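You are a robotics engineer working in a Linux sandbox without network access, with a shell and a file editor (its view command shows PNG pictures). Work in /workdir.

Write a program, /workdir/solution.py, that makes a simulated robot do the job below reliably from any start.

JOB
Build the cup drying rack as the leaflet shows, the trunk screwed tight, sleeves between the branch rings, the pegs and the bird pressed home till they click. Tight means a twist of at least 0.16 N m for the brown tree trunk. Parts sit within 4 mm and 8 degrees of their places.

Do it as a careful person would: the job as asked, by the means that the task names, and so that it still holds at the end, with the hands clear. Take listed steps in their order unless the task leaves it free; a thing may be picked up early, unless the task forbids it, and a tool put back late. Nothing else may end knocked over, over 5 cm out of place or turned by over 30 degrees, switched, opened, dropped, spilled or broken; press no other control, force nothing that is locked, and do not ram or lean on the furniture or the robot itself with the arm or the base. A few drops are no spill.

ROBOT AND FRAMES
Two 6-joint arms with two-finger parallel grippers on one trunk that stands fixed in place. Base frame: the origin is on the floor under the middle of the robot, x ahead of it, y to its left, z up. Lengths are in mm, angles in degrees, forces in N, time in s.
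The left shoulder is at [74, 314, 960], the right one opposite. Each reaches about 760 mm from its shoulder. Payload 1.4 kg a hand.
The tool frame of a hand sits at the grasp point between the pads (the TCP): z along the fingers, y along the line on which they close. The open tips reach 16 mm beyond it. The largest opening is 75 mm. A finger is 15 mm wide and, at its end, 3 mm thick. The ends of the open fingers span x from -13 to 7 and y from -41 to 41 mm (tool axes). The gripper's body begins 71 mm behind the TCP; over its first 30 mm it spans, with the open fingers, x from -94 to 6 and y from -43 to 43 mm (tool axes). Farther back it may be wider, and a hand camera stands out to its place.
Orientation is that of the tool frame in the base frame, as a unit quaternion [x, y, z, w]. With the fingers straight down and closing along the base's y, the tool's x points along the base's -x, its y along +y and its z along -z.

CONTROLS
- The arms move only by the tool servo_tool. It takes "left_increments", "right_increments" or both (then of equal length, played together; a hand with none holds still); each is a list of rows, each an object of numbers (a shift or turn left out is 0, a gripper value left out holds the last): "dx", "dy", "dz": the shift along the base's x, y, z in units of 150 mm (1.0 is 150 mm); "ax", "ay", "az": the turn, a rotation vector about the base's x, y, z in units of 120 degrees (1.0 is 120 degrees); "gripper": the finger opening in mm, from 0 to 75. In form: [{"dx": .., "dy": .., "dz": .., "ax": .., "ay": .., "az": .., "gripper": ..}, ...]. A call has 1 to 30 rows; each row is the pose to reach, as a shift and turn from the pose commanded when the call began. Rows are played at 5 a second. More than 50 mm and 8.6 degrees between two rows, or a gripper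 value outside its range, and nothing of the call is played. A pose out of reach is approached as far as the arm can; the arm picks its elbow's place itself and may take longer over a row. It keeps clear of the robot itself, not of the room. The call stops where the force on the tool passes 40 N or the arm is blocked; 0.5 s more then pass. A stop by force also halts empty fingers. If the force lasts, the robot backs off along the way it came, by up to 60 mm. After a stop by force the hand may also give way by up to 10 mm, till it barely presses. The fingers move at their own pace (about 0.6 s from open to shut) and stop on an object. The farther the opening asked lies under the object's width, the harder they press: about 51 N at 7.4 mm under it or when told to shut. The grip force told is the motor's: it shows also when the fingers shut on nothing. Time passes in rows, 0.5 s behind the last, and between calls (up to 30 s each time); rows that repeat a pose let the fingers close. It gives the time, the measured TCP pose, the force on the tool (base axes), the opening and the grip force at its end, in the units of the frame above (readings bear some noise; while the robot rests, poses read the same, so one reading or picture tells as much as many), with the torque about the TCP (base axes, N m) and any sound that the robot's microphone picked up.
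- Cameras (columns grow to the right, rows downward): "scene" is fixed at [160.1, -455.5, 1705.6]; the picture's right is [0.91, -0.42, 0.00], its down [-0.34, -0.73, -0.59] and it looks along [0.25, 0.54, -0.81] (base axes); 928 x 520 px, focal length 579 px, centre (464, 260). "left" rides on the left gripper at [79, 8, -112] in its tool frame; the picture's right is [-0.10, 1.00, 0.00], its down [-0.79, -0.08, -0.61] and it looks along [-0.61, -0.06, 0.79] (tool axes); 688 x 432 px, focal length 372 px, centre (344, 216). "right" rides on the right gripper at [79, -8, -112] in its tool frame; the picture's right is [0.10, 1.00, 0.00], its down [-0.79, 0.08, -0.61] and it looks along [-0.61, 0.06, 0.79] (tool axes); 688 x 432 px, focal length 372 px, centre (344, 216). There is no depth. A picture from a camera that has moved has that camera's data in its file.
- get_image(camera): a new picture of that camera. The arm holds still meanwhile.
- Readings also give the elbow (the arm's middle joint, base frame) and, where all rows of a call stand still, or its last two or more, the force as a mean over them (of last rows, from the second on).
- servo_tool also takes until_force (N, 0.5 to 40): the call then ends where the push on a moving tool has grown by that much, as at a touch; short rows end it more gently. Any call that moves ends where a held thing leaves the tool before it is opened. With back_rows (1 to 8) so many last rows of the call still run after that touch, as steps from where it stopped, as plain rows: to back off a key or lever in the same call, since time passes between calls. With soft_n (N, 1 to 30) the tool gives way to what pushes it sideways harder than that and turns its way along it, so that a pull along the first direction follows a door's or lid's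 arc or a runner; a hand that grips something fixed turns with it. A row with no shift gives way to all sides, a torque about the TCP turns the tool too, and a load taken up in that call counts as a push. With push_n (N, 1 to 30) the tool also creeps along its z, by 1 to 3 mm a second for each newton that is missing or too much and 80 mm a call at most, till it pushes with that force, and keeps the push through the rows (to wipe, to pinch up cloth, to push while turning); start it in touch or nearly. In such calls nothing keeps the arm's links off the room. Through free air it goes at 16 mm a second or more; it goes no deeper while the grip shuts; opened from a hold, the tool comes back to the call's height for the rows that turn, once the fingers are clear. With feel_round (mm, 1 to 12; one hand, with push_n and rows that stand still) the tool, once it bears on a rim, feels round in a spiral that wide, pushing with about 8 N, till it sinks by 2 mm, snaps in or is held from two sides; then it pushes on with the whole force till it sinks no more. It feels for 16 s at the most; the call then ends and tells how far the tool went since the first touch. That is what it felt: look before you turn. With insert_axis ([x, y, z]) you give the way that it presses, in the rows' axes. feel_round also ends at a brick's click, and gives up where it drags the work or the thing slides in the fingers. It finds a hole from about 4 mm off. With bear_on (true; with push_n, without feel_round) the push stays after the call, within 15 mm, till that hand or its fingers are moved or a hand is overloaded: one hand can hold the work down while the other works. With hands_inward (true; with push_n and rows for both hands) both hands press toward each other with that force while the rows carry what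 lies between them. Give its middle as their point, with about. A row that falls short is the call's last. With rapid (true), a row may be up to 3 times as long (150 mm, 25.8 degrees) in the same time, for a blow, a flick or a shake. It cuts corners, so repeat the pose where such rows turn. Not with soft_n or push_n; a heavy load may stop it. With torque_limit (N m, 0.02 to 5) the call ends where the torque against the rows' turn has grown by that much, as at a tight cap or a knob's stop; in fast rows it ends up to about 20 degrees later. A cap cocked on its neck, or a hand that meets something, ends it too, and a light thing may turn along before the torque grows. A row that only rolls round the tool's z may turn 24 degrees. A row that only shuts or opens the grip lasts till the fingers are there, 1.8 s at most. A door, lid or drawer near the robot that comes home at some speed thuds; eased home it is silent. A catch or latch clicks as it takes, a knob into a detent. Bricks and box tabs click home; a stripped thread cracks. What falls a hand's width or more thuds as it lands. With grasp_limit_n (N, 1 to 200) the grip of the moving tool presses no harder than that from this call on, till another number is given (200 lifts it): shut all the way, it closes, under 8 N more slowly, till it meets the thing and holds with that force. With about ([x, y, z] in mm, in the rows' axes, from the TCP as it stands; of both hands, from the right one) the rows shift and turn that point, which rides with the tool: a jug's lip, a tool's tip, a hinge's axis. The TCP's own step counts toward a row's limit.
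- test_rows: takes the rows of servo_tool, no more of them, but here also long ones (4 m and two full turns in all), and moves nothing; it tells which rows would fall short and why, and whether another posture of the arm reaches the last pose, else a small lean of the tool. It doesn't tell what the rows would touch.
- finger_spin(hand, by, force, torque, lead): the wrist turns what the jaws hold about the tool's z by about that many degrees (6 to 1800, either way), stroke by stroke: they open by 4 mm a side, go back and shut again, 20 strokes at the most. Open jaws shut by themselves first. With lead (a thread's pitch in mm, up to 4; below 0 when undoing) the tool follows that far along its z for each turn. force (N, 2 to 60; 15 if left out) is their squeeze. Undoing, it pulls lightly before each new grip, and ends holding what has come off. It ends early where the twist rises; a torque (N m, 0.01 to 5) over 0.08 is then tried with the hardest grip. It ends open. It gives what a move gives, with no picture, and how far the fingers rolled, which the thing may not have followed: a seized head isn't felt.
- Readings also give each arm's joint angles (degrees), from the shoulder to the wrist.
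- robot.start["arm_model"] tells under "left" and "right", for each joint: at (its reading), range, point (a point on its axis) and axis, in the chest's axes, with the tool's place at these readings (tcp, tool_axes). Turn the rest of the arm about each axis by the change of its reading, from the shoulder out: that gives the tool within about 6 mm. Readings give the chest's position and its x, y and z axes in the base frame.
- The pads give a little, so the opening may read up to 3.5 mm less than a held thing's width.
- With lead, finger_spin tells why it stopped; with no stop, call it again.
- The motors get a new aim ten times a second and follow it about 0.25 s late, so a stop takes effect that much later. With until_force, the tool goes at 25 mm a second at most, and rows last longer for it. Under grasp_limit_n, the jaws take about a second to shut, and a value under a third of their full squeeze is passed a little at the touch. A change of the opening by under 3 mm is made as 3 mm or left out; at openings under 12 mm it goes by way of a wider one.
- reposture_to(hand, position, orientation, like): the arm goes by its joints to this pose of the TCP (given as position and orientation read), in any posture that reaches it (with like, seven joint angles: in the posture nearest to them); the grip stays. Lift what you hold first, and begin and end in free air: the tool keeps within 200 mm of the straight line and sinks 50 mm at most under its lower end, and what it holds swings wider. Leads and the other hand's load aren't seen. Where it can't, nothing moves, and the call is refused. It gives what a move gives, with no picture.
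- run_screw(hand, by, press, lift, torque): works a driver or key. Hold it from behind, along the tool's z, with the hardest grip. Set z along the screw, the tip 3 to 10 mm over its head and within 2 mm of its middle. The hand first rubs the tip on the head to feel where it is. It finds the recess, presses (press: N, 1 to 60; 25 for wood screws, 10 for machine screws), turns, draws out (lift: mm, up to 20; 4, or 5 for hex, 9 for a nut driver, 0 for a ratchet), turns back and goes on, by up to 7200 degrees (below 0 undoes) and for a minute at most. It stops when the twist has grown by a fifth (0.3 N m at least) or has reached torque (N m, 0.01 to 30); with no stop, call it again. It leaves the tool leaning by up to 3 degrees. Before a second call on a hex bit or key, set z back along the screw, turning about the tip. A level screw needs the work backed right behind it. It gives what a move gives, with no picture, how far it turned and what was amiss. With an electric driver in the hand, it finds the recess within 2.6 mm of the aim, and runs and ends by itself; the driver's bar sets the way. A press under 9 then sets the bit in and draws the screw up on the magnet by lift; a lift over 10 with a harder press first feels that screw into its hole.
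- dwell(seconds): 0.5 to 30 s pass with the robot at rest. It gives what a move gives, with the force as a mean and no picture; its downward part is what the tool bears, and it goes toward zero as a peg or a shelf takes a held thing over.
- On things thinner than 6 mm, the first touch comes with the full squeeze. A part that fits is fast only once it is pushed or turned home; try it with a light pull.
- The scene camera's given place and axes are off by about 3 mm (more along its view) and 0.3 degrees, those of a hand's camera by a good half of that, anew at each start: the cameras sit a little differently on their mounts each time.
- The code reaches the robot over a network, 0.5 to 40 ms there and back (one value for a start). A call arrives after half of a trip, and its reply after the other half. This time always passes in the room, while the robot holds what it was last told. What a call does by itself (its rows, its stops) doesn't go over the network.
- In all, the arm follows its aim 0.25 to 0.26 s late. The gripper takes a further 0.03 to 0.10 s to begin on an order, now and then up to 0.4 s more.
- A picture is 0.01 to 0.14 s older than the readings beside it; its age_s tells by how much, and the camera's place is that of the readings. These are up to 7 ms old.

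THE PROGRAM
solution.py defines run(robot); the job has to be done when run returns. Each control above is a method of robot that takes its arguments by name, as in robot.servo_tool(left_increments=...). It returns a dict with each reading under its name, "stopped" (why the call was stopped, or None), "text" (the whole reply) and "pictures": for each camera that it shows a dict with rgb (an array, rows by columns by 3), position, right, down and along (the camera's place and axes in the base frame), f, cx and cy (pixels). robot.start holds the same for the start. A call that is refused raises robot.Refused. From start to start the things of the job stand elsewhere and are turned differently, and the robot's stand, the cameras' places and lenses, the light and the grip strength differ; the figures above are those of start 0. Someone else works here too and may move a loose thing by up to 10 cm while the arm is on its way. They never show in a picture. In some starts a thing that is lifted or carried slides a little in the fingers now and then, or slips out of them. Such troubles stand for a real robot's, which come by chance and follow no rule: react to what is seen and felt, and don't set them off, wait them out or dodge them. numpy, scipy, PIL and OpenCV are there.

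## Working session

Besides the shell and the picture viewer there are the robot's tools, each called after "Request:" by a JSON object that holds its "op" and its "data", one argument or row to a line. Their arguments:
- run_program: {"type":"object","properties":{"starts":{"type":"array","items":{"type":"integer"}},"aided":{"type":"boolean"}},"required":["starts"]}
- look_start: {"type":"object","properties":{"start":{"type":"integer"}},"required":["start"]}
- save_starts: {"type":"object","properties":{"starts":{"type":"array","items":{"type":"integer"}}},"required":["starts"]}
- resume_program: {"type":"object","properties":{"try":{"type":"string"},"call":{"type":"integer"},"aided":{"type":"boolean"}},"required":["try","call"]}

Start 0 reads:
clock: 0.0
left_position: [220.0, 504.6, 988.6]
left_orientation: [-0.006, 1.0, 0.004, -0.006]
left_ft_force: [-0.5, 0.0, 0.3]
left_moment: [-0.01, 0.02, -0.01]
left_width: 75.0
left_grasp_force: 0.1
left_joint angles: [-44.6, 3.9, 0.0, 98.8, 77.5, 90.9, -43.9]
left_elbow: [87.0, 327.0, 1223.1]
right_position: [292.6, -410.7, 964.0]
right_orientation: [0.007, 1.0, 0.003, -0.011]
right_ft_force: [0.8, -0.2, 0.1]
right_moment: [0.0, 0.01, -0.02]
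right_width: 75.0
right_grasp_force: 0.0
right_joint angles: [-21.9, 6.9, 0.0, 101.1, 73.3, 90.2, -21.0]
right_elbow: [108.0, -319.0, 1222.2]
chest position: [0.0, 0.1, 960.0]
chest axes: [[1.0, 0.0004, 0.0], [-0.0004, 1.0, 0.0], [0.0, 0.0, 1.0]]
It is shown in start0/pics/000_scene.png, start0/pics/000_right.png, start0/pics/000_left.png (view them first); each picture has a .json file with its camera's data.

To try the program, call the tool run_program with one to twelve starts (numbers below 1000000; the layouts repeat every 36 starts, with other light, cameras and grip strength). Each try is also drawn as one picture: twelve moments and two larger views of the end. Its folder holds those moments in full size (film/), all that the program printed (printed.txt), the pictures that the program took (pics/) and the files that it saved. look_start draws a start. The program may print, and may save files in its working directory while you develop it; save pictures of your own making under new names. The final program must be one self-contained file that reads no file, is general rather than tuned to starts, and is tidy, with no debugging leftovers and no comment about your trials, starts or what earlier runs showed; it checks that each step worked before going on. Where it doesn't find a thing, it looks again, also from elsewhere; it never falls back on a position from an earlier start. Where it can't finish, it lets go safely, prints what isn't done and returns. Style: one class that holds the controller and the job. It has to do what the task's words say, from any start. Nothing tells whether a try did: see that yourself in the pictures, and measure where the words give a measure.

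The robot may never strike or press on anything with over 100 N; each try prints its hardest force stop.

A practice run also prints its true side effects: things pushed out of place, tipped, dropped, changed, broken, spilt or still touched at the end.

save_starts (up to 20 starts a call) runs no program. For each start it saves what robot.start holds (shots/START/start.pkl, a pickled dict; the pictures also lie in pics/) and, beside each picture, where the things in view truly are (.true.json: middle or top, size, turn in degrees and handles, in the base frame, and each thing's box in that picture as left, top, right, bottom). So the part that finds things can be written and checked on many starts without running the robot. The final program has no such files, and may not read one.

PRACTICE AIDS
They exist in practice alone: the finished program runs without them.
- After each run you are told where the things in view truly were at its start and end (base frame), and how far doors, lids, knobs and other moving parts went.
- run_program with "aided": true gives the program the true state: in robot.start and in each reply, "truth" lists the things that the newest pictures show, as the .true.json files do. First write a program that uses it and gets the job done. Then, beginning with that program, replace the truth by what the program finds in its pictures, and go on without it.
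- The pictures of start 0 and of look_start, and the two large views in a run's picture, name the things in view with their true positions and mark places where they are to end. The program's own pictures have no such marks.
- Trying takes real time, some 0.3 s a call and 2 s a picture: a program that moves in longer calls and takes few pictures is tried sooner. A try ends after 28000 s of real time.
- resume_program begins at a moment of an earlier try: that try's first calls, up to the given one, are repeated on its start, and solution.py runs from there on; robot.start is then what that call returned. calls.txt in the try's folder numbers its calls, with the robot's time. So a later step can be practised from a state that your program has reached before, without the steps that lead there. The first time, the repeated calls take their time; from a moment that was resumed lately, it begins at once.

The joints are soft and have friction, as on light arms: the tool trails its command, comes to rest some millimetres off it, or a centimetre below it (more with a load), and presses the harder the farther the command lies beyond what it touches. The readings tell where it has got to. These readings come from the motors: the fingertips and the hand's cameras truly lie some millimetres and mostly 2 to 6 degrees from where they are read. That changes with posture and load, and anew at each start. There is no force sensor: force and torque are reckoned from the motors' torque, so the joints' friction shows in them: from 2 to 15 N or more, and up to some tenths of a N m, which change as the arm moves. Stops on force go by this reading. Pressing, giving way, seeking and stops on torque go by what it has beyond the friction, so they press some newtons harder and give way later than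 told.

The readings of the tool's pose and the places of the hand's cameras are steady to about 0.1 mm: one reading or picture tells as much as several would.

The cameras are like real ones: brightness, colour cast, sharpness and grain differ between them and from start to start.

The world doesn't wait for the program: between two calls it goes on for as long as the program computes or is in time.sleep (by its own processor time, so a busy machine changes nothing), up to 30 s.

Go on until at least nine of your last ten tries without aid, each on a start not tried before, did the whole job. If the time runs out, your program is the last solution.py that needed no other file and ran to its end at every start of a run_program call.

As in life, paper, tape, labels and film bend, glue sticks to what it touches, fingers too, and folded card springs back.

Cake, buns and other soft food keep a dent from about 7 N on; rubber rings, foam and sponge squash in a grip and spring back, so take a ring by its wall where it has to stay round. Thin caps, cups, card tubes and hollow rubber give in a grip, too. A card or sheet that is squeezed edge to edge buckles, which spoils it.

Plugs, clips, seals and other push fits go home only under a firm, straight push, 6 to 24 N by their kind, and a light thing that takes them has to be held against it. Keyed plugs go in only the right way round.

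```bash
cd /workdir; ls -laR . | head -50; cat start0/pics/*.json; nproc; free -g; python3 -c "import cv2, scipy, numpy; print(cv2.__version__, scipy.__version__, numpy.__version__)"; python3 --version
```

```text
.:
total 16
drwxr-xr-x  4 agent agent 4096 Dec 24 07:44 .
drwxr-xr-x 22 root  root  4096 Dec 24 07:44 ..
drwxr-xr-x  2 agent agent 4096 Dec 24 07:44 pics
drwxr-xr-x  3 agent agent 4096 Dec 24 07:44 start0

./pics:
total 8
drwxr-xr-x 2 agent agent 4096 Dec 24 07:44 .
drwxr-xr-x 4 agent agent 4096 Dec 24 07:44 ..

./start0:
total 12
drwxr-xr-x 3 agent agent 4096 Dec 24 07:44 .
drwxr-xr-x 4 agent agent 4096 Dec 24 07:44 ..
drwxr-xr-x 2 agent agent 4096 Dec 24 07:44 pics

./start0/pics:
total 1448
drwxr-xr-x 2 agent agent   4096 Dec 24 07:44 .
drwxr-xr-x 3 agent agent   4096 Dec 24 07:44 ..
-rw-r--r-- 1 agent agent    196 Jan  1  1970 000_left.json
-rw-r--r-- 1 agent agent 446062 Jan  1  1970 000_left.png
-rw-r--r-- 1 agent agent    197 Jan  1  1970 000_right.json
-rw-r--r-- 1 agent agent 349846 Jan  1  1970 000_right.png
-rw-r--r-- 1 agent agent    197 Jan  1  1970 000_scene.json
-rw-r--r-- 1 agent agent 662686 Jan  1  1970 000_scene.png
{"position": [142.2, 511.1, 1101.9], "right": [0.085, 0.9964, 0.0079], "down": [0.7957, -0.0727, 0.6014], "along": [0.5998, -0.0448, -0.7989], "f": 372.4, "cx": 344.0, "cy": 216.0, "age_s": 0.028}{"position": [216.5, -417.9, 1078.7], "right": [-0.0825, 0.9965, 0.0073], "down": [0.8014, 0.0621, 0.5949], "along": [0.5924, 0.0549, -0.8037], "f": 372.4, "cx": 344.0, "cy": 216.0, "age_s": 0.034}{"position": [160.1, -455.5, 1705.6], "right": [0.9064, -0.4224, 0.0], "down": [-0.3404, -0.7304, -0.5921], "along": [0.2501, 0.5367, -0.8059], "f": 579.1, "cx": 464.0, "cy": 260.0, "age_s": 0.081}2
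               total        used        free      shared  buff/cache   available
Mem:               3           0           3           0           0           3
Swap:              0           0           0
4.12.0 1.16.1 2.3.5
Python 3.13.15
```

View /workdir/start0/pics/000_scene.png

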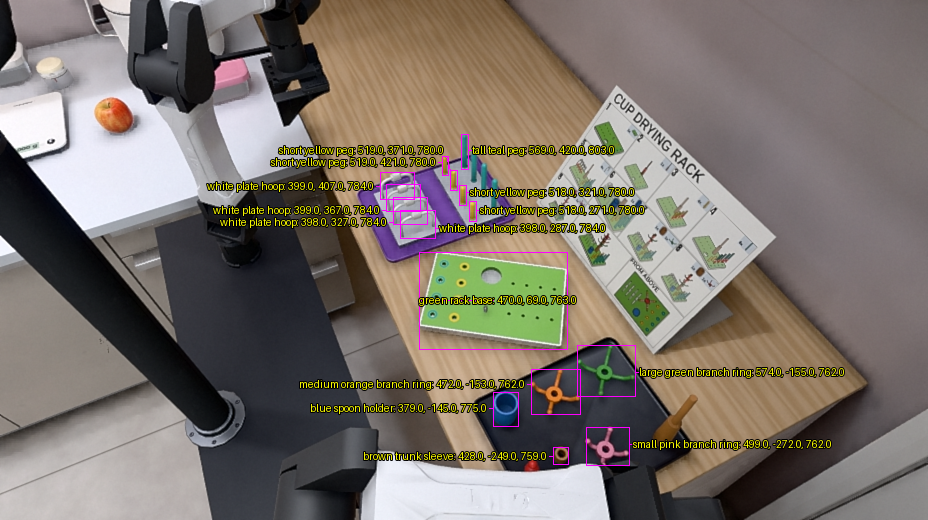

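View /workdir/start0/pics/000_right.png

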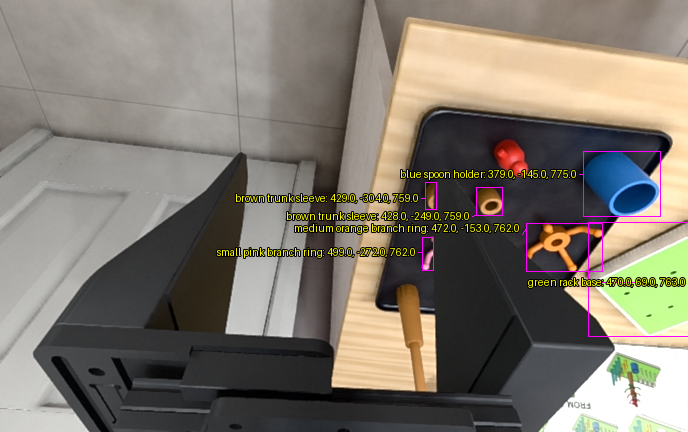

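View /workdir/start0/pics/000_left.png

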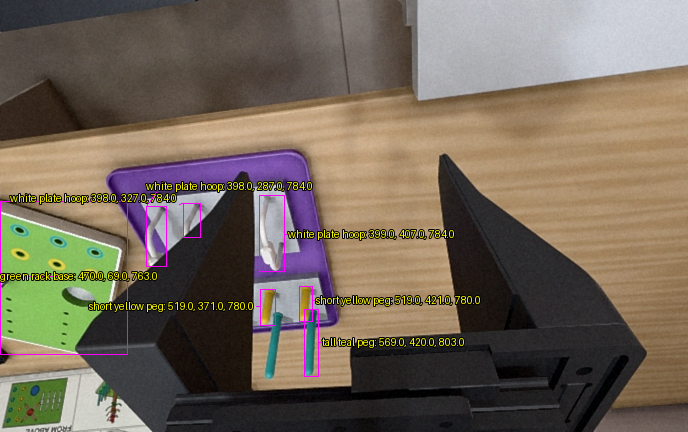

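Request:
{"op": "save_starts", "data": {
  "starts": [0,1,2,3,4,5,6,7,8,9,10,11,12,13,14,15,16,17]
}}

```text
shots/0: start.pkl, pics/000_scene.true.json, pics/000_right.true.json, pics/000_left.true.json
shots/1: start.pkl, pics/000_scene.true.json, pics/000_right.true.json, pics/000_left.true.json
shots/2: start.pkl, pics/000_scene.true.json, pics/000_right.true.json, pics/000_left.true.json
shots/3: start.pkl, pics/000_scene.true.json, pics/000_right.true.json, pics/000_left.true.json
shots/4: start.pkl, pics/000_scene.true.json, pics/000_right.true.json, pics/000_left.true.json
shots/5: start.pkl, pics/000_scene.true.json, pics/000_right.true.json, pics/000_left.true.json
shots/6: start.pkl, pics/000_scene.true.json, pics/000_right.true.json, pics/000_left.true.json
shots/7: start.pkl, pics/000_scene.true.json, pics/000_right.true.json, pics/000_left.true.json
shots/8: start.pkl, pics/000_scene.true.json, pics/000_right.true.json, pics/000_left.true.json
shots/9: start.pkl, pics/000_scene.true.json, pics/000_right.true.json, pics/000_left.true.json
shots/10: start.pkl, pics/000_scene.true.json, pics/000_right.true.json, pics/000_left.true.json
shots/11: start.pkl, pics/000_scene.true.json, pics/000_right.true.json, pics/000_left.true.json
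shots/12: start.pkl, pics/000_scene.true.json, pics/000_right.true.json, pics/000_left.true.json
shots/13: start.pkl, pics/000_scene.true.json, pics/000_right.true.json, pics/000_left.true.json
shots/14: start.pkl, pics/000_scene.true.json, pics/000_right.true.json, pics/000_left.true.json
shots/15: start.pkl, pics/000_scene.true.json, pics/000_right.true.json, pics/000_left.true.json
shots/16: start.pkl, pics/000_scene.true.json, pics/000_right.true.json, pics/000_left.true.json
shots/17: start.pkl, pics/000_scene.true.json, pics/000_right.true.json, pics/000_left.true.json
```

Request:
{"op": "look_start", "data": {
  "start": 1
}}

```text
clock: 0.0
left_position: [256.8, 470.0, 994.1]
left_orientation: [-0.005, 1.0, 0.001, -0.008]
left_ft_force: [-0.6, 0.4, 0.8]
left_moment: [-0.01, 0.04, 0.0]
left_width: 75.0
left_grasp_force: 0.0
left_joint angles: [-35.0, 5.6, 0.0, 95.6, 79.4, 90.6, -34.3]
left_elbow: [98.1, 326.0, 1223.0]
right_position: [319.9, -89.6, 966.0]
right_orientation: [-0.008, 1.0, 0.012, 0.001]
right_ft_force: [-1.0, -0.2, 0.1]
right_moment: [0.02, 0.02, -0.03]
right_width: 75.0
right_grasp_force: 0.2
right_joint angles: [34.3, 20.9, 0.0, 83.0, 75.2, 88.9, 33.3]
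right_elbow: [154.0, -236.1, 1207.2]
chest position: [-0.2, -0.2, 960.0]
chest axes: [[1.0, 0.0, 0.0], [0.0, 1.0, 0.0], [0.0, 0.0, 1.0]]
pictures: runs/002_start1/pics/000_scene.png, runs/002_start1/pics/000_right.png, runs/002_start1/pics/000_left.png
```

```bash
cd /workdir; ls shots/0 shots/0/pics; cat shots/0/pics/000_scene.true.json; echo; python3 -c "
import pickle
d=pickle.load(open('shots/0/start.pkl','rb'))
for k,v in d.items():
    if k=='pictures':
        for c,p in v.items(): print(c,{a:(b if a!='rgb' else b.shape) for a,b in p.items()})
    else: print(k,':',v)
"
```

```text
shots/0:
pics
start.pkl

shots/0/pics:
000_left.json
000_left.png
000_left.true.json
000_right.json
000_right.png
000_right.true.json
000_scene.json
000_scene.png
000_scene.true.json
{"time_s": 0.0, "things": [{"name": "green rack base", "centre": [470.0, 69.0, 763.0], "size": [266.0, 176.0, 36.0], "yaw": 145.0, "tilt": 0, "foot_top_z": [745.0, 781.0], "box": [419, 252, 567, 349]}, {"name": "white plate hoop", "centre": [399.0, 407.0, 784.0], "size": [12.0, 77.0, 71.0], "yaw": -91.0, "tilt": 0, "foot_top_z": [749.0, 820.0], "box": [380, 172, 414, 199]}, {"name": "white plate hoop", "centre": [399.0, 367.0, 784.0], "size": [12.0, 77.0, 71.0], "yaw": -91.0, "tilt": 0, "foot_top_z": [749.0, 820.0], "box": [386, 184, 420, 211]}, {"name": "white plate hoop", "centre": [398.0, 327.0, 784.0], "size": [12.0, 77.0, 71.0], "yaw": -91.0, "tilt": 0, "foot_top_z": [749.0, 820.0], "box": [393, 197, 427, 224]}, {"name": "white plate hoop", "centre": [398.0, 287.0, 784.0], "size": [12.0, 77.0, 71.0], "yaw": -91.0, "tilt": 0, "foot_top_z": [749.0, 820.0], "box": [400, 210, 435, 238]}, {"name": "blue spoon holder", "centre": [379.0, -145.0, 775.0], "size": [40.0, 40.0, 52.0], "yaw": 91.0, "tilt": 0, "foot_top_z":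 [749.0, 801.0], "box": [493, 392, 518, 426]}, {"name": "large green branch ring", "centre": [574.0, -155.0, 762.0], "size": [74.0, 74.0, 26.0], "yaw": 91.0, "tilt": 0, "foot_top_z": [749.0, 775.0], "box": [577, 345, 635, 396]}, {"name": "brown trunk sleeve", "centre": [428.0, -249.0, 759.0], "size": [22.0, 22.0, 20.0], "yaw": 91.0, "tilt": 0, "foot_top_z": [749.0, 769.0], "box": [553, 447, 568, 464]}, {"name": "medium orange branch ring", "centre": [472.0, -153.0, 762.0], "size": [63.0, 63.0, 26.0], "yaw": 91.0, "tilt": 0, "foot_top_z": [749.0, 775.0], "box": [531, 369, 580, 414]}, {"name": "brown trunk sleeve", "centre": [429.0, -304.0, 759.0], "size": [22.0, 22.0, 20.0], "yaw": 91.0, "tilt": 0, "foot_top_z": [749.0, 769.0]}, {"name": "small pink branch ring", "centre": [499.0, -272.0, 762.0], "size": [52.0, 52.0, 25.0], "yaw": 91.0, "tilt": 0, "foot_top_z": [749.0, 774.0], "box": [586, 427, 629, 465]}, {"name": "short yellow peg", "centre": [519.0, 421.0, 780.0], "size": [15.0, 15.0, 61.0], "yaw": 89.0, "tilt": 0, "foot_top_z": [750.0, 811.0], "box": [442, 156, 448, 175]}, {"name": "short yellow peg", "centre": [519.0, 371.0, 780.0], "size": [15.0, 15.0, 61.0], "yaw": 89.0, "tilt": 0, "foot_top_z": [750.0, 811.0], "box": [450, 170, 457, 190]}, {"name": "short yellow peg", "centre": [518.0, 321.0, 780.0], "size": [15.0, 15.0, 61.0], "yaw": 89.0, "tilt": 0, "foot_top_z": [750.0, 811.0], "box": [459, 185, 466, 205]}, {"name": "short yellow peg", "centre": [518.0, 271.0, 780.0], "size": [15.0, 15.0, 61.0], "yaw": 89.0, "tilt": 0, "foot_top_z": [750.0, 811.0], "box": [469, 201, 476, 221]}, {"name": "tall teal peg", "centre": [569.0, 420.0, 803.0], "size": [15.0, 15.0, 106.0], "yaw": 89.0, "tilt": 0, "foot_top_z": [750.0, 856.0], "box": [461, 134, 468, 169]}]}
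stopped : None
text : clock: 0.0
left_position: [220.0, 504.6, 988.6]
left_orientation: [-0.006, 1.0, 0.004, -0.006]
left_ft_force: [-0.5, 0.0, 0.3]
left_moment: [-0.01, 0.02, -0.01]
left_width: 75.0
left_grasp_force: 0.1
left_joint angles: [-44.6, 3.9, 0.0, 98.8, 77.5, 90.9, -43.9]
left_elbow: [87.0, 327.0, 1223.1]
right_position: [292.6, -410.7, 964.0]
right_orientation: [0.007, 1.0, 0.003, -0.011]
right_ft_force: [0.8, -0.2, 0.1]
right_moment: [0.0, 0.01, -0.02]
right_width: 75.0
right_grasp_force: 0.0
right_joint angles: [-21.9, 6.9, 0.0, 101.1, 73.3, 90.2, -21.0]
right_elbow: [108.0, -319.0, 1222.2]
chest position: [0.0, 0.1, 960.0]
chest axes: [[1.0, 0.0004, 0.0], [-0.0004, 1.0, 0.0], [0.0, 0.0, 1.0]]
clock : 0.0
left_position : [220.0, 504.6, 988.6]
left_orientation : [-0.006, 1.0, 0.004, -0.006]
left_ft_force : [-0.5, 0.0, 0.3]
left_moment : [-0.01, 0.02, -0.01]
left_width : 75.0
left_grasp_force : 0.1
left_joint angles : [-44.6, 3.9, 0.0, 98.8, 77.5, 90.9, -43.9]
left_elbow : [87.0, 327.0, 1223.1]
right_position : [292.6, -410.7, 964.0]
right_orientation : [0.007, 1.0, 0.003, -0.011]
right_ft_force : [0.8, -0.2, 0.1]
right_moment : [0.0, 0.01, -0.02]
right_width : 75.0
right_grasp_force : 0.0
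right_joint angles : [-21.9, 6.9, 0.0, 101.1, 73.3, 90.2, -21.0]
right_elbow : [108.0, -319.0, 1222.2]
chest position : [0.0, 0.1, 960.0]
chest axes : [[1.0, 0.0004, 0.0], [-0.0004, 1.0, 0.0], [0.0, 0.0, 1.0]]
scene {'position': array([ 160.1, -455.5, 1705.6]), 'right': array([ 0.9064, -0.4224,  0.    ]), 'down': array([-0.3404, -0.7304, -0.5921]), 'along': array([ 0.2501,  0.5367, -0.8059]), 'f': 579.1, 'cx': 464.0, 'cy': 260.0, 'age_s': 0.081, 'rgb': (520, 928, 3)}
right {'position': array([ 216.5, -417.9, 1078.7]), 'right': array([-0.0825,  0.9965,  0.0073]), 'down': array([0.8014, 0.0621, 0.5949]), 'along': array([ 0.5924,  0.0549, -0.8037]), 'f': 372.4, 'cx': 344.0, 'cy': 216.0, 'age_s': 0.034, 'rgb': (432, 688, 3)}
left {'position': array([ 142.2,  511.1, 1101.9]), 'right': array([0.085 , 0.9964, 0.0079]), 'down': array([ 0.7957, -0.0727,  0.6014]), 'along': array([ 0.5998, -0.0448, -0.7989]), 'f': 372.4, 'cx': 344.0, 'cy': 216.0, 'age_s': 0.028, 'rgb': (432, 688, 3)}
arm_model : {'left': {'at': [-44.58, 3.88, 0.0, 98.78, 77.5, 90.88, -43.87], 'range': [[-148.0, 173.0], [-88.0, 118.0], [0.0, 0.0], [2.0, 175.0], [-88.0, 88.0], [2.0, 178.0], [-118.0, 118.0]], 'point': [[60.0, 300.0, -40.9], [74.3, 314.0, 0.0], [74.3, 314.0, 0.0], [87.0, 326.6, 263.4], [266.6, 503.6, 268.3], [294.6, 531.2, 194.2], [266.0, 503.8, 159.0]], 'axis': [[0.0, 0.0, -1.0], [-0.7019, 0.7123, 0.0], [0.0, 0.0, 0.0], [-0.7019, 0.7123, 0.0], [-0.7019, 0.7123, 0.0], [0.7123, 0.7019, -0.0027], [0.0127, -0.0091, 0.9999]], 'slides': [False, False, False, False, False, False, False], 'tcp': [220.3, 504.4, 28.5], 'tool_axes': [[-0.9998, -0.0125, 0.0126], [-0.0124, 0.9999, 0.0092], [-0.0127, 0.0091, -0.9999]]}, 'right': {'at': [-21.85, 6.95, 0.0, 101.08, 73.28, 90.17, -21.01], 'range': [[-148.0, 173.0], [-88.0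, 118.0], [0.0, 0.0], [2.0, 175.0], [-88.0, 88.0], [2.0, 178.0], [-118.0, 118.0]], 'point': [[60.0, -300.0, -40.9], [78.6, -307.4, 0.0], [78.6, -307.4, 0.0], [108.2, -319.3, 262.1], [341.7, -412.9, 243.3], [376.8, -427.0, 168.4], [339.3, -412.1, 134.0]], 'axis': [[0.0, 0.0, 1.0], [0.3722, 0.9281, 0.0], [0.0, 0.0, 0.0], [0.3722, 0.9281, 0.0], [0.3722, 0.9281, 0.0], [-0.9279, 0.3721, 0.0227], [-0.0222, 0.0056, -0.9997]], 'slides': [False, False, False, False, False, False, False], 'tcp': [292.4, -410.7, 4.1], 'tool_axes': [[-0.9996, 0.0147, 0.0223], [0.0148, 0.9999, 0.0053], [-0.0222, 0.0056, -0.9997]]}}
```

View /workdir/runs/002_start1/pics/000_scene.png

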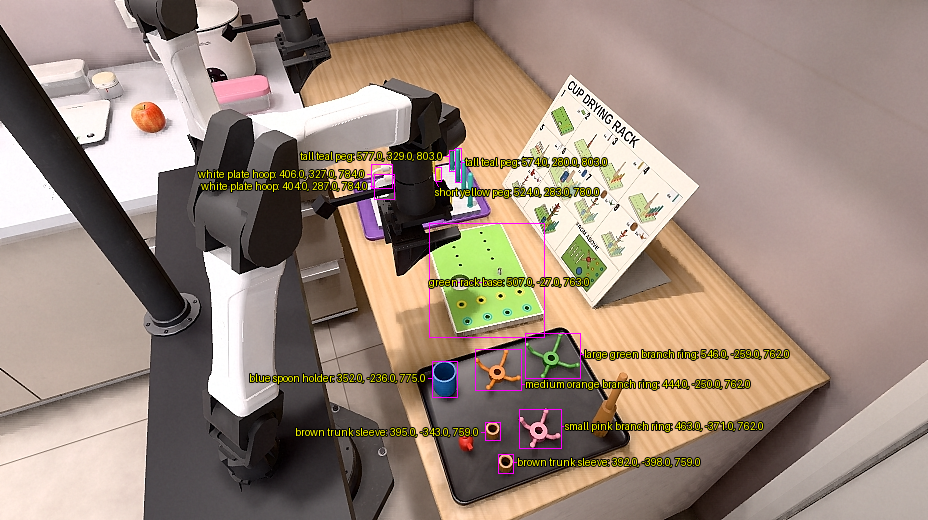

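```bash
cd /workdir; cat > montage.py <<'E'
import sys, pickle, numpy as np, cv2
ims=[]
for s in map(int,sys.argv[2:]):
    d=pickle.load(open(f'shots/{s}/start.pkl','rb'))
    im=cv2.cvtColor(d['pictures']['scene']['rgb'],cv2.COLOR_RGB2BGR).copy()
    im=cv2.resize(im,(928,520))
    cv2.putText(im,str(s),(10,40),0,1.3,(0,0,255),3); ims.append(im)
rows=[np.hstack(ims[i:i+2]) for i in range(0,len(ims),2)]
cv2.imwrite(sys.argv[1],np.vstack(rows))
E
python3 montage.py m1.png 2 3 4 5 6 7; python3 montage.py m2.png 8 9 10 11 12 13
python3 - <<'E'
import json,glob,pickle
for s in range(18):
    d=pickle.load(open(f'/workdir/shots/{s}/start.pkl','rb'))
    p=d['pictures']['scene']
    print(s,p['position'],p['along'],p['f'],p['rgb'].shape,d['chest position'],d['pictures']['left']['f'],d['left_position'],d['right_position'])
    T={}
    for c in ('scene','left','right'):
        for t in json.load(open(f'/workdir/shots/{s}/pics/000_{c}.true.json'))['things']:
            T[(t['name'],tuple(t['centre']))]=t
    seen=set()
    for k,t in sorted(T.items()):
        if k[0] in seen: continue
        seen.add(k[0])
        print('     ',t['name'],t['centre'],t['size'],t['yaw'],t['foot_top_z'],{a:b for a,b in t.items() if a not in('name','centre','size','yaw','tilt','foot_top_z','box')}) if s<2 or 'base' in k[0] or 'tree' in k[0] or 'bird' in k[0] else None
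E
```

```text
0 [ 160.1 -455.5 1705.6] [ 0.2501  0.5367 -0.8059] 579.1 (520, 928, 3) [0.0, 0.1, 960.0] 372.4 [220.0, 504.6, 988.6] [292.6, -410.7, 964.0]
      blue spoon holder [379.0, -145.0, 775.0] [40.0, 40.0, 52.0] 91.0 [749.0, 801.0] {}
      brown trunk sleeve [428.0, -249.0, 759.0] [22.0, 22.0, 20.0] 91.0 [749.0, 769.0] {}
      green rack base [470.0, 69.0, 763.0] [266.0, 176.0, 36.0] 145.0 [745.0, 781.0] {}
      large green branch ring [574.0, -155.0, 762.0] [74.0, 74.0, 26.0] 91.0 [749.0, 775.0] {}
      medium orange branch ring [472.0, -153.0, 762.0] [63.0, 63.0, 26.0] 91.0 [749.0, 775.0] {}
      short yellow peg [518.0, 271.0, 780.0] [15.0, 15.0, 61.0] 89.0 [750.0, 811.0] {}
      small pink branch ring [499.0, -272.0, 762.0] [52.0, 52.0, 25.0] 91.0 [749.0, 774.0] {}
      tall teal peg [569.0, 420.0, 803.0] [15.0, 15.0, 106.0] 89.0 [750.0, 856.0] {}
      white plate hoop [398.0, 287.0, 784.0] [12.0, 77.0, 71.0] -91.0 [749.0, 820.0] {}
1 [ 228.  -645.8 1533. ] [ 0.2483  0.633  -0.7333] 495.3 (520, 928, 3) [-0.2, -0.2, 960.0] 372.4 [256.8, 470.0, 994.1] [319.9, -89.6, 966.0]
      blue spoon holder [352.0, -236.0, 775.0] [40.0, 40.0, 52.0] 88.0 [749.0, 801.0] {}
      brown trunk sleeve [392.0, -398.0, 759.0] [22.0, 22.0, 20.0] 88.0 [749.0, 769.0] {}
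      green rack base [507.0, -27.0, 763.0] [266.0, 176.0, 36.0] -96.0 [745.0, 781.0] {}
      large green branch ring [546.0, -259.0, 762.0] [74.0, 74.0, 26.0] 88.0 [749.0, 775.0] {}
      medium orange branch ring [444.0, -250.0, 762.0] [63.0, 63.0, 26.0] 88.0 [749.0, 775.0] {}
      short yellow peg [516.0, 183.0, 780.0] [15.0, 15.0, 61.0] 86.0 [750.0, 811.0] {}
      small pink branch ring [463.0, -371.0, 762.0] [52.0, 52.0, 25.0] 88.0 [749.0, 774.0] {}
      tall teal peg [574.0, 280.0, 803.0] [15.0, 15.0, 106.0] 86.0 [750.0, 856.0] {}
      white plate hoop [398.0, 207.0, 784.0] [12.0, 77.0, 71.0] -94.0 [749.0, 820.0] {}
2 [ 297.  -723.1 1513.4] [ 0.1388  0.6753 -0.7244] 491.7 (520, 928, 3) [0.1, 0.0, 960.0] 372.4 [273.7, 453.7, 1001.2] [302.1, -140.3, 1003.1]
      green rack base [440.0, -49.0, 763.0] [266.0, 176.0, 36.0] -179.0 [745.0, 781.0] {}
3 [ 393.9 -576.8 1585.7] [ 0.1625  0.6276 -0.7614] 501.2 (520, 928, 3) [0.1, -0.1, 959.9] 372.4 [222.2, 507.1, 1007.0] [268.2, -59.2, 965.8]
      green rack base [520.0, 72.0, 763.0] [266.0, 176.0, 36.0] -149.0 [745.0, 781.0] {}
4 [ 179.5 -844.5 1126.8] [ 0.2403  0.9069 -0.3462] 651.0 (520, 928, 3) [-0.0, 0.2, 960.0] 372.4 [249.1, 475.9, 1015.5] [315.8, -106.9, 966.4]
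      green rack base [360.0, 2.0, 763.0] [266.0, 176.0, 36.0] -2.0 [745.0, 781.0] {}
5 [-164.8 -523.9 1867.5] [ 0.372   0.4596 -0.8065] 714.3 (520, 928, 3) [0.1, 0.0, 959.9] 372.4 [307.0, 255.4, 1004.2] [269.7, -55.6, 966.1]
      green rack base [364.0, 64.0, 763.0] [266.0, 176.0, 36.0] -160.0 [745.0, 781.0] {}
6 [  -7.7  120.3 2130.1] [ 0.2897 -0.0402 -0.9563] 714.3 (520, 928, 3) [-0.1, 0.0, 960.0] 372.4 [217.4, 511.0, 962.8] [267.2, -32.4, 966.5]
      green rack base [418.0, 62.0, 763.0] [266.0, 176.0, 36.0] 25.0 [745.0, 781.0] {}
7 [ 108.5 -601.7 1943.3] [ 0.212   0.5165 -0.8296] 666.8 (520, 928, 3) [-0.1, -0.1, 960.1] 372.4 [211.2, 515.3, 1026.3] [266.1, -52.1, 967.6]
      green rack base [409.0, 72.0, 763.0] [266.0, 176.0, 36.0] 163.0 [745.0, 781.0] {}
8 [  -3.6 -558.5 1945.2] [ 0.3026  0.4755 -0.826 ] 713.2 (520, 928, 3) [0.1, -0.1, 960.1] 372.4 [234.8, 484.4, 1019.4] [260.3, -81.7, 988.3]
      green rack base [488.0, 10.0, 763.0] [266.0, 176.0, 36.0] -171.0 [745.0, 781.0] {}
9 [-131.8 -525.2 1848.8] [ 0.3946  0.4749 -0.7866] 714.3 (520, 928, 3) [0.1, 0.0, 960.1] 372.4 [347.9, 322.1, 964.1] [268.8, 1.0, 966.5]
      green rack base [390.0, 125.0, 763.0] [266.0, 176.0, 36.0] -92.0 [745.0, 781.0] {}
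10 [ -80.6  666.  1361.3] [ 0.4935 -0.63   -0.5997] 714.3 (520, 928, 3) [-0.0, -0.0, 960.2] 372.4 [341.2, 206.2, 965.7] [269.2, -53.5, 966.3]
      green rack base [365.0, 46.0, 763.0] [266.0, 176.0, 36.0] 169.0 [745.0, 781.0] {}
11 [ 408.4 -828.7 1404.5] [ 0.1449  0.8133 -0.5635] 600.9 (520, 928, 3) [-0.0, -0.2, 959.9] 372.4 [240.0, 485.2, 1018.9] [283.4, -435.0, 1015.1]
      green rack base [490.0, 31.0, 763.0] [266.0, 176.0, 36.0] -83.0 [745.0, 781.0] {}
12 [ -889.  -1057.4  2113.8] [ 0.6392  0.5243 -0.5626] 714.3 (520, 928, 3) [-0.0, -0.0, 959.9] 372.4 [306.1, 257.0, 1022.6] [269.7, -74.8, 1022.3]
      green rack base [524.0, 59.0, 763.0] [266.0, 176.0, 36.0] 28.0 [745.0, 781.0] {}
13 [ 352.3 -640.9 1536.2] [ 0.1589  0.6671 -0.7278] 504.9 (520, 928, 3) [0.1, -0.2, 959.9] 372.4 [242.6, 488.3, 963.7] [317.3, -103.9, 966.3]
      green rack base [518.0, 23.0, 763.0] [266.0, 176.0, 36.0] 167.0 [745.0, 781.0] {}
14 [ 186.4  652.6 1623.8] [ 0.2956 -0.4958 -0.8166] 714.3 (520, 928, 3) [-0.0, 0.1, 960.1] 372.4 [192.5, 518.3, 964.2] [271.8, 1.6, 966.9]
      green rack base [459.0, 124.0, 763.0] [266.0, 176.0, 36.0] 105.0 [745.0, 781.0] {}
15 [ 145.1 -826.8 1700.3] [ 0.2248  0.7228 -0.6535] 714.3 (520, 928, 3) [-0.1, -0.2, 960.0] 372.4 [190.2, 519.7, 964.1] [267.8, -18.1, 967.4]
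      green rack base [417.0, 123.0, 763.0] [266.0, 176.0, 36.0] 84.0 [745.0, 781.0] {}
16 [  -68.2 -1058.7  1546.8] [ 0.3349  0.7607 -0.556 ] 714.3 (520, 928, 3) [0.1, -0.1, 960.0] 372.4 [278.4, 442.1, 1000.0] [349.4, -190.5, 966.3]
      green rack base [416.0, -79.0, 763.0] [266.0, 176.0, 36.0] -146.0 [745.0, 781.0] {}
17 [-193.6 -604.3 1821.4] [ 0.4805  0.5109 -0.7128] 714.3 (520, 928, 3) [-0.1, 0.0, 960.0] 372.4 [240.3, 485.4, 987.6] [317.7, -93.0, 967.3]
      green rack base [532.0, 14.0, 763.0] [266.0, 176.0, 36.0] 82.0 [745.0, 781.0] {}
```

View /workdir/m1.png

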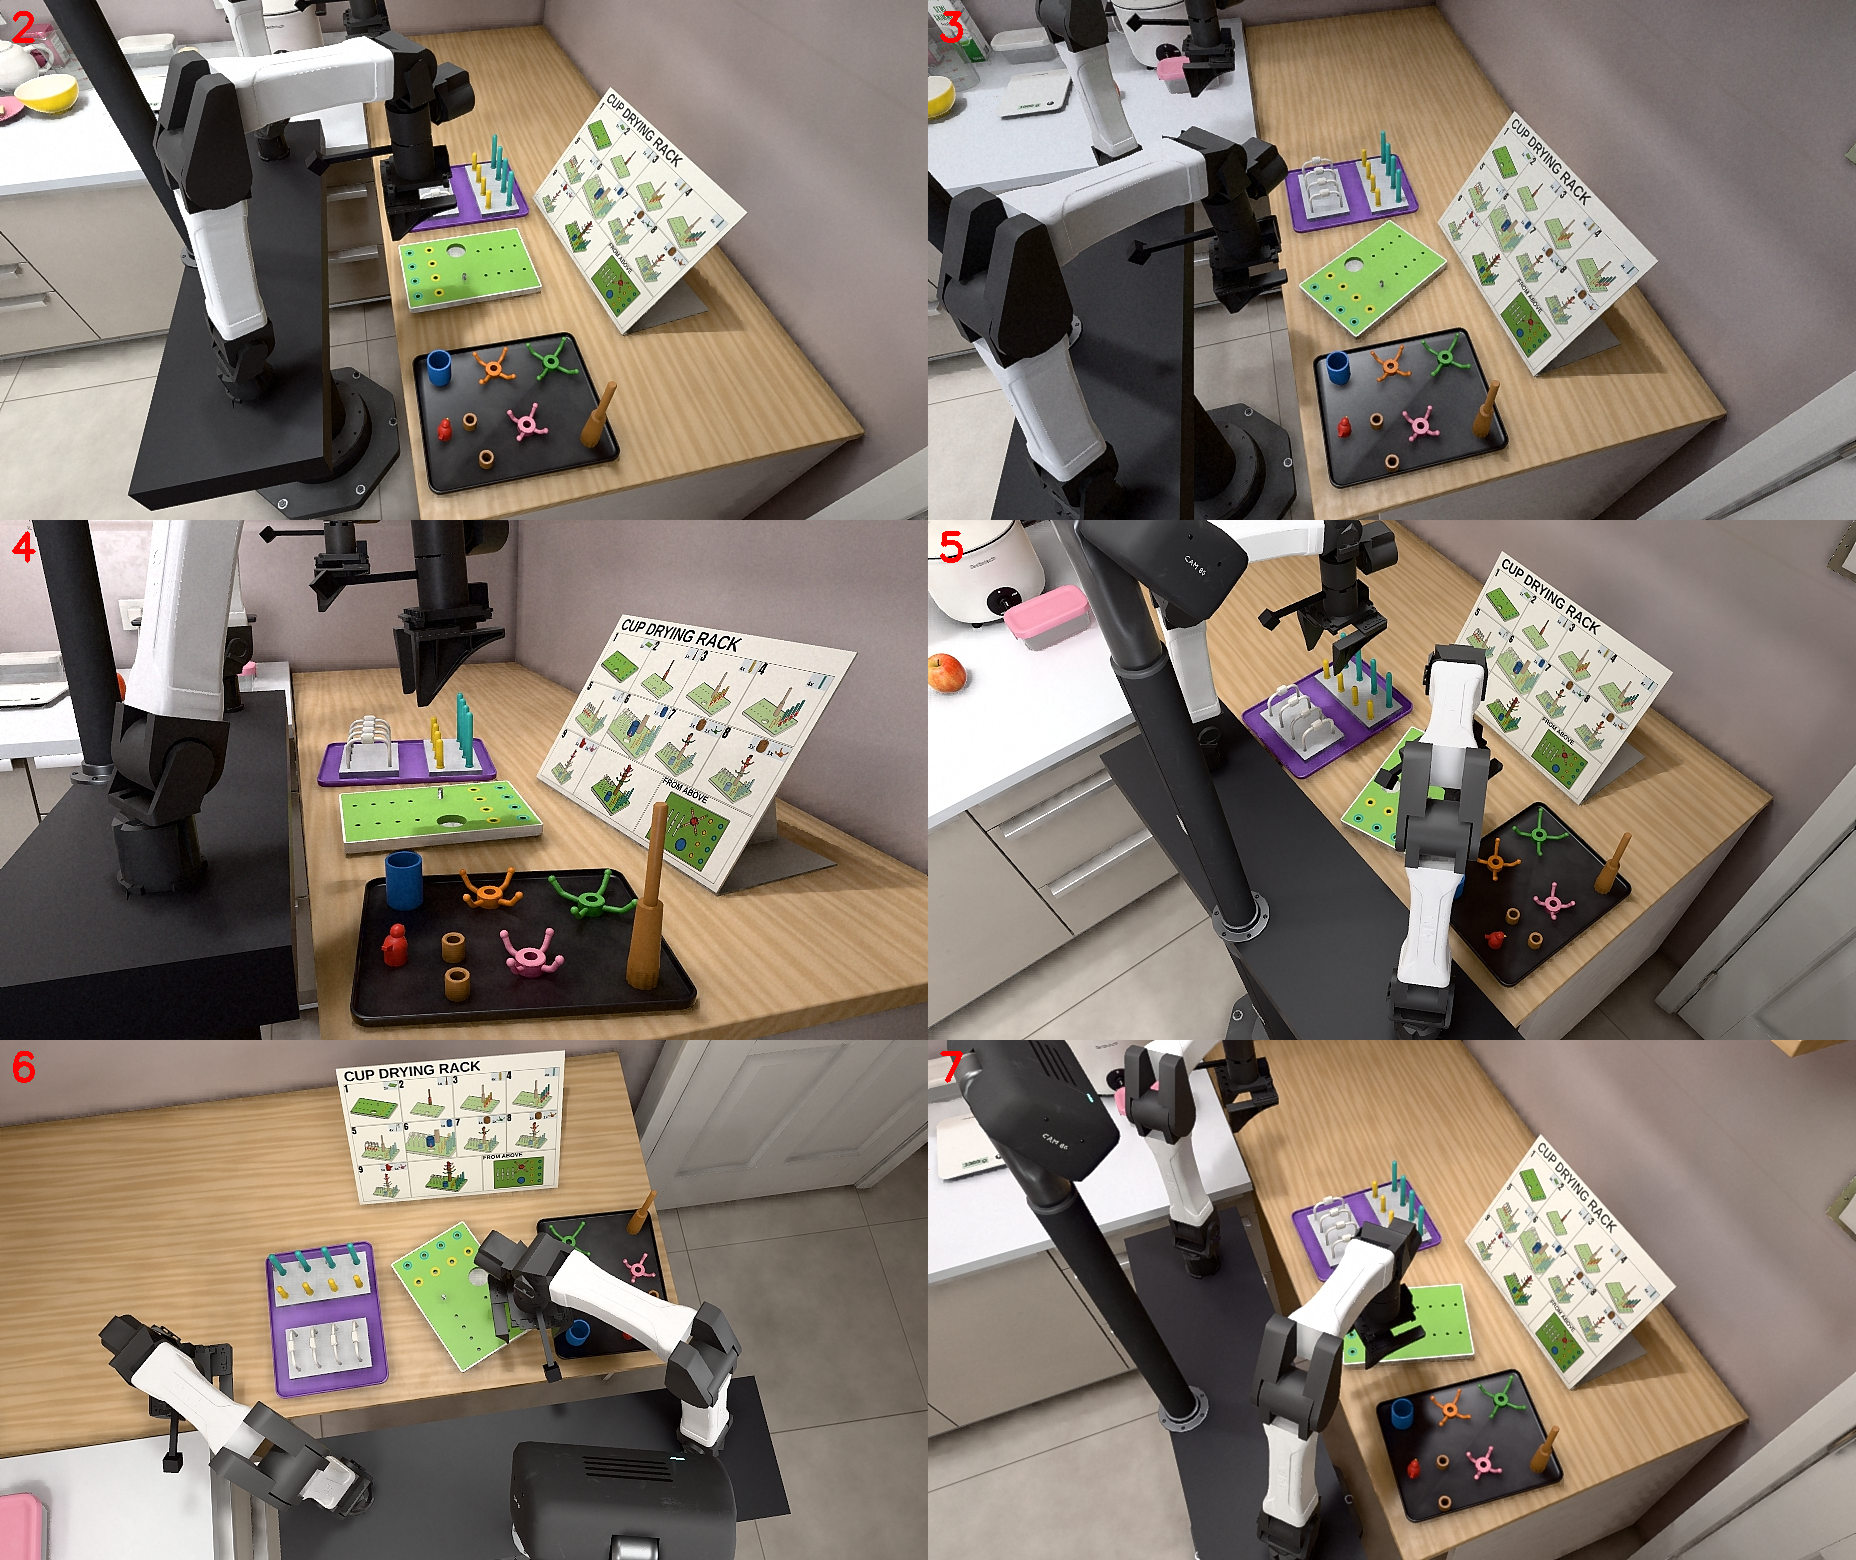

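```bash
cd /workdir; python3 - <<'E'
import pickle,cv2
d=pickle.load(open('shots/4/start.pkl','rb'))
im=cv2.cvtColor(d['pictures']['scene']['rgb'],cv2.COLOR_RGB2BGR)
cv2.imwrite('z.png',cv2.resize(im[80:520,300:880],None,fx=3,fy=3,interpolation=cv2.INTER_CUBIC))
E
```

```text
(no output)
```

View /workdir/z.png

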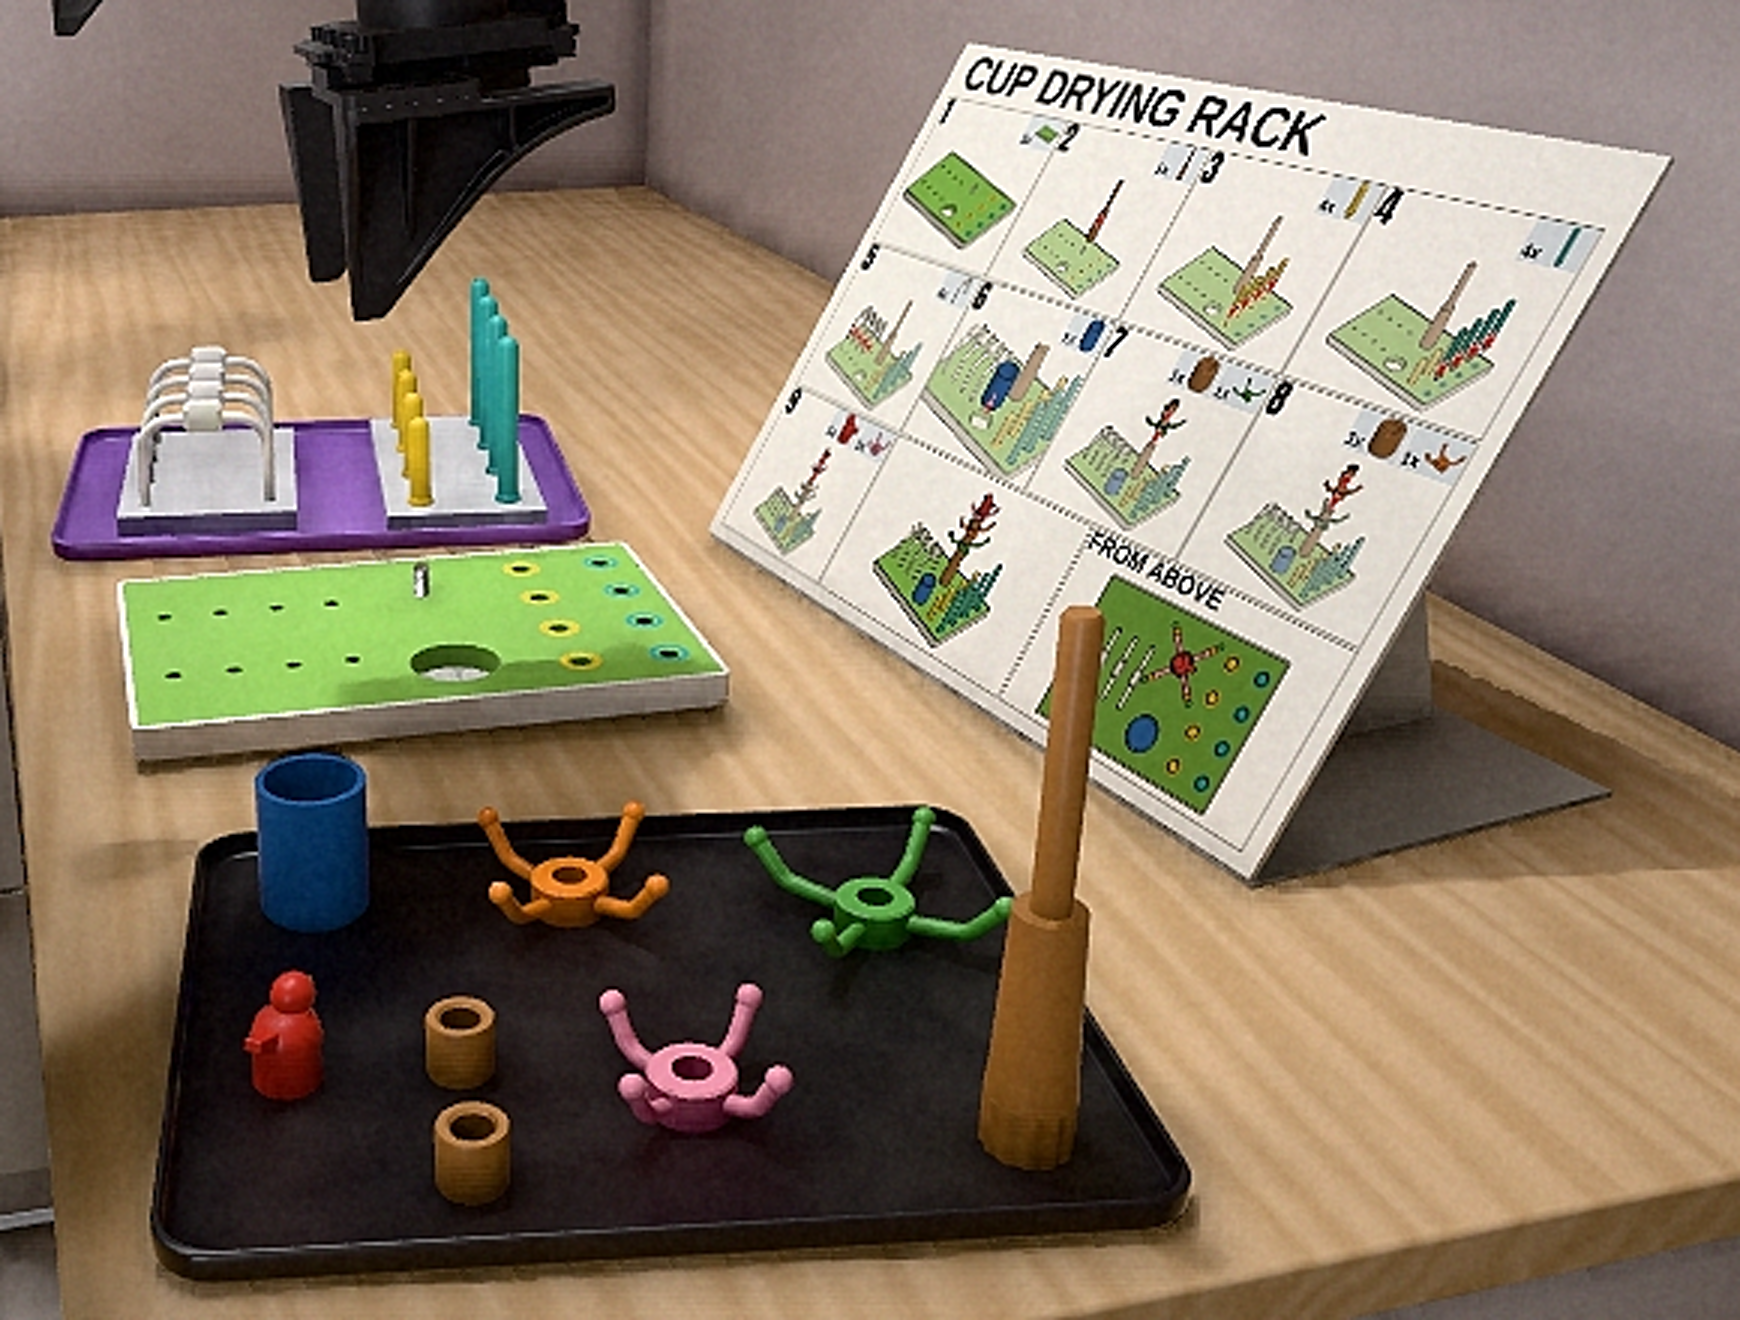

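Request:
{"op": "save_starts", "data": {
  "starts": [18,19,20,21,22,23,24,25,26,27,28,29,30,31,32,33,34,35]
}}

```text
shots/18: start.pkl, pics/000_scene.true.json, pics/000_right.true.json, pics/000_left.true.json
shots/19: start.pkl, pics/000_scene.true.json, pics/000_right.true.json, pics/000_left.true.json
shots/20: start.pkl, pics/000_scene.true.json, pics/000_right.true.json, pics/000_left.true.json
shots/21: start.pkl, pics/000_scene.true.json, pics/000_right.true.json, pics/000_left.true.json
shots/22: start.pkl, pics/000_scene.true.json, pics/000_right.true.json, pics/000_left.true.json
shots/23: start.pkl, pics/000_scene.true.json, pics/000_right.true.json, pics/000_left.true.json
shots/24: start.pkl, pics/000_scene.true.json, pics/000_right.true.json, pics/000_left.true.json
shots/25: start.pkl, pics/000_scene.true.json, pics/000_right.true.json, pics/000_left.true.json
shots/26: start.pkl, pics/000_scene.true.json, pics/000_right.true.json, pics/000_left.true.json
shots/27: start.pkl, pics/000_scene.true.json, pics/000_right.true.json, pics/000_left.true.json
shots/28: start.pkl, pics/000_scene.true.json, pics/000_right.true.json, pics/000_left.true.json
shots/29: start.pkl, pics/000_scene.true.json, pics/000_right.true.json, pics/000_left.true.json
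shots/30: start.pkl, pics/000_scene.true.json, pics/000_right.true.json, pics/000_left.true.json
shots/31: start.pkl, pics/000_scene.true.json, pics/000_right.true.json, pics/000_left.true.json
shots/32: start.pkl, pics/000_scene.true.json, pics/000_right.true.json, pics/000_left.true.json
shots/33: start.pkl, pics/000_scene.true.json, pics/000_right.true.json, pics/000_left.true.json
shots/34: start.pkl, pics/000_scene.true.json, pics/000_right.true.json, pics/000_left.true.json
shots/35: start.pkl, pics/000_scene.true.json, pics/000_right.true.json, pics/000_left.true.json
```

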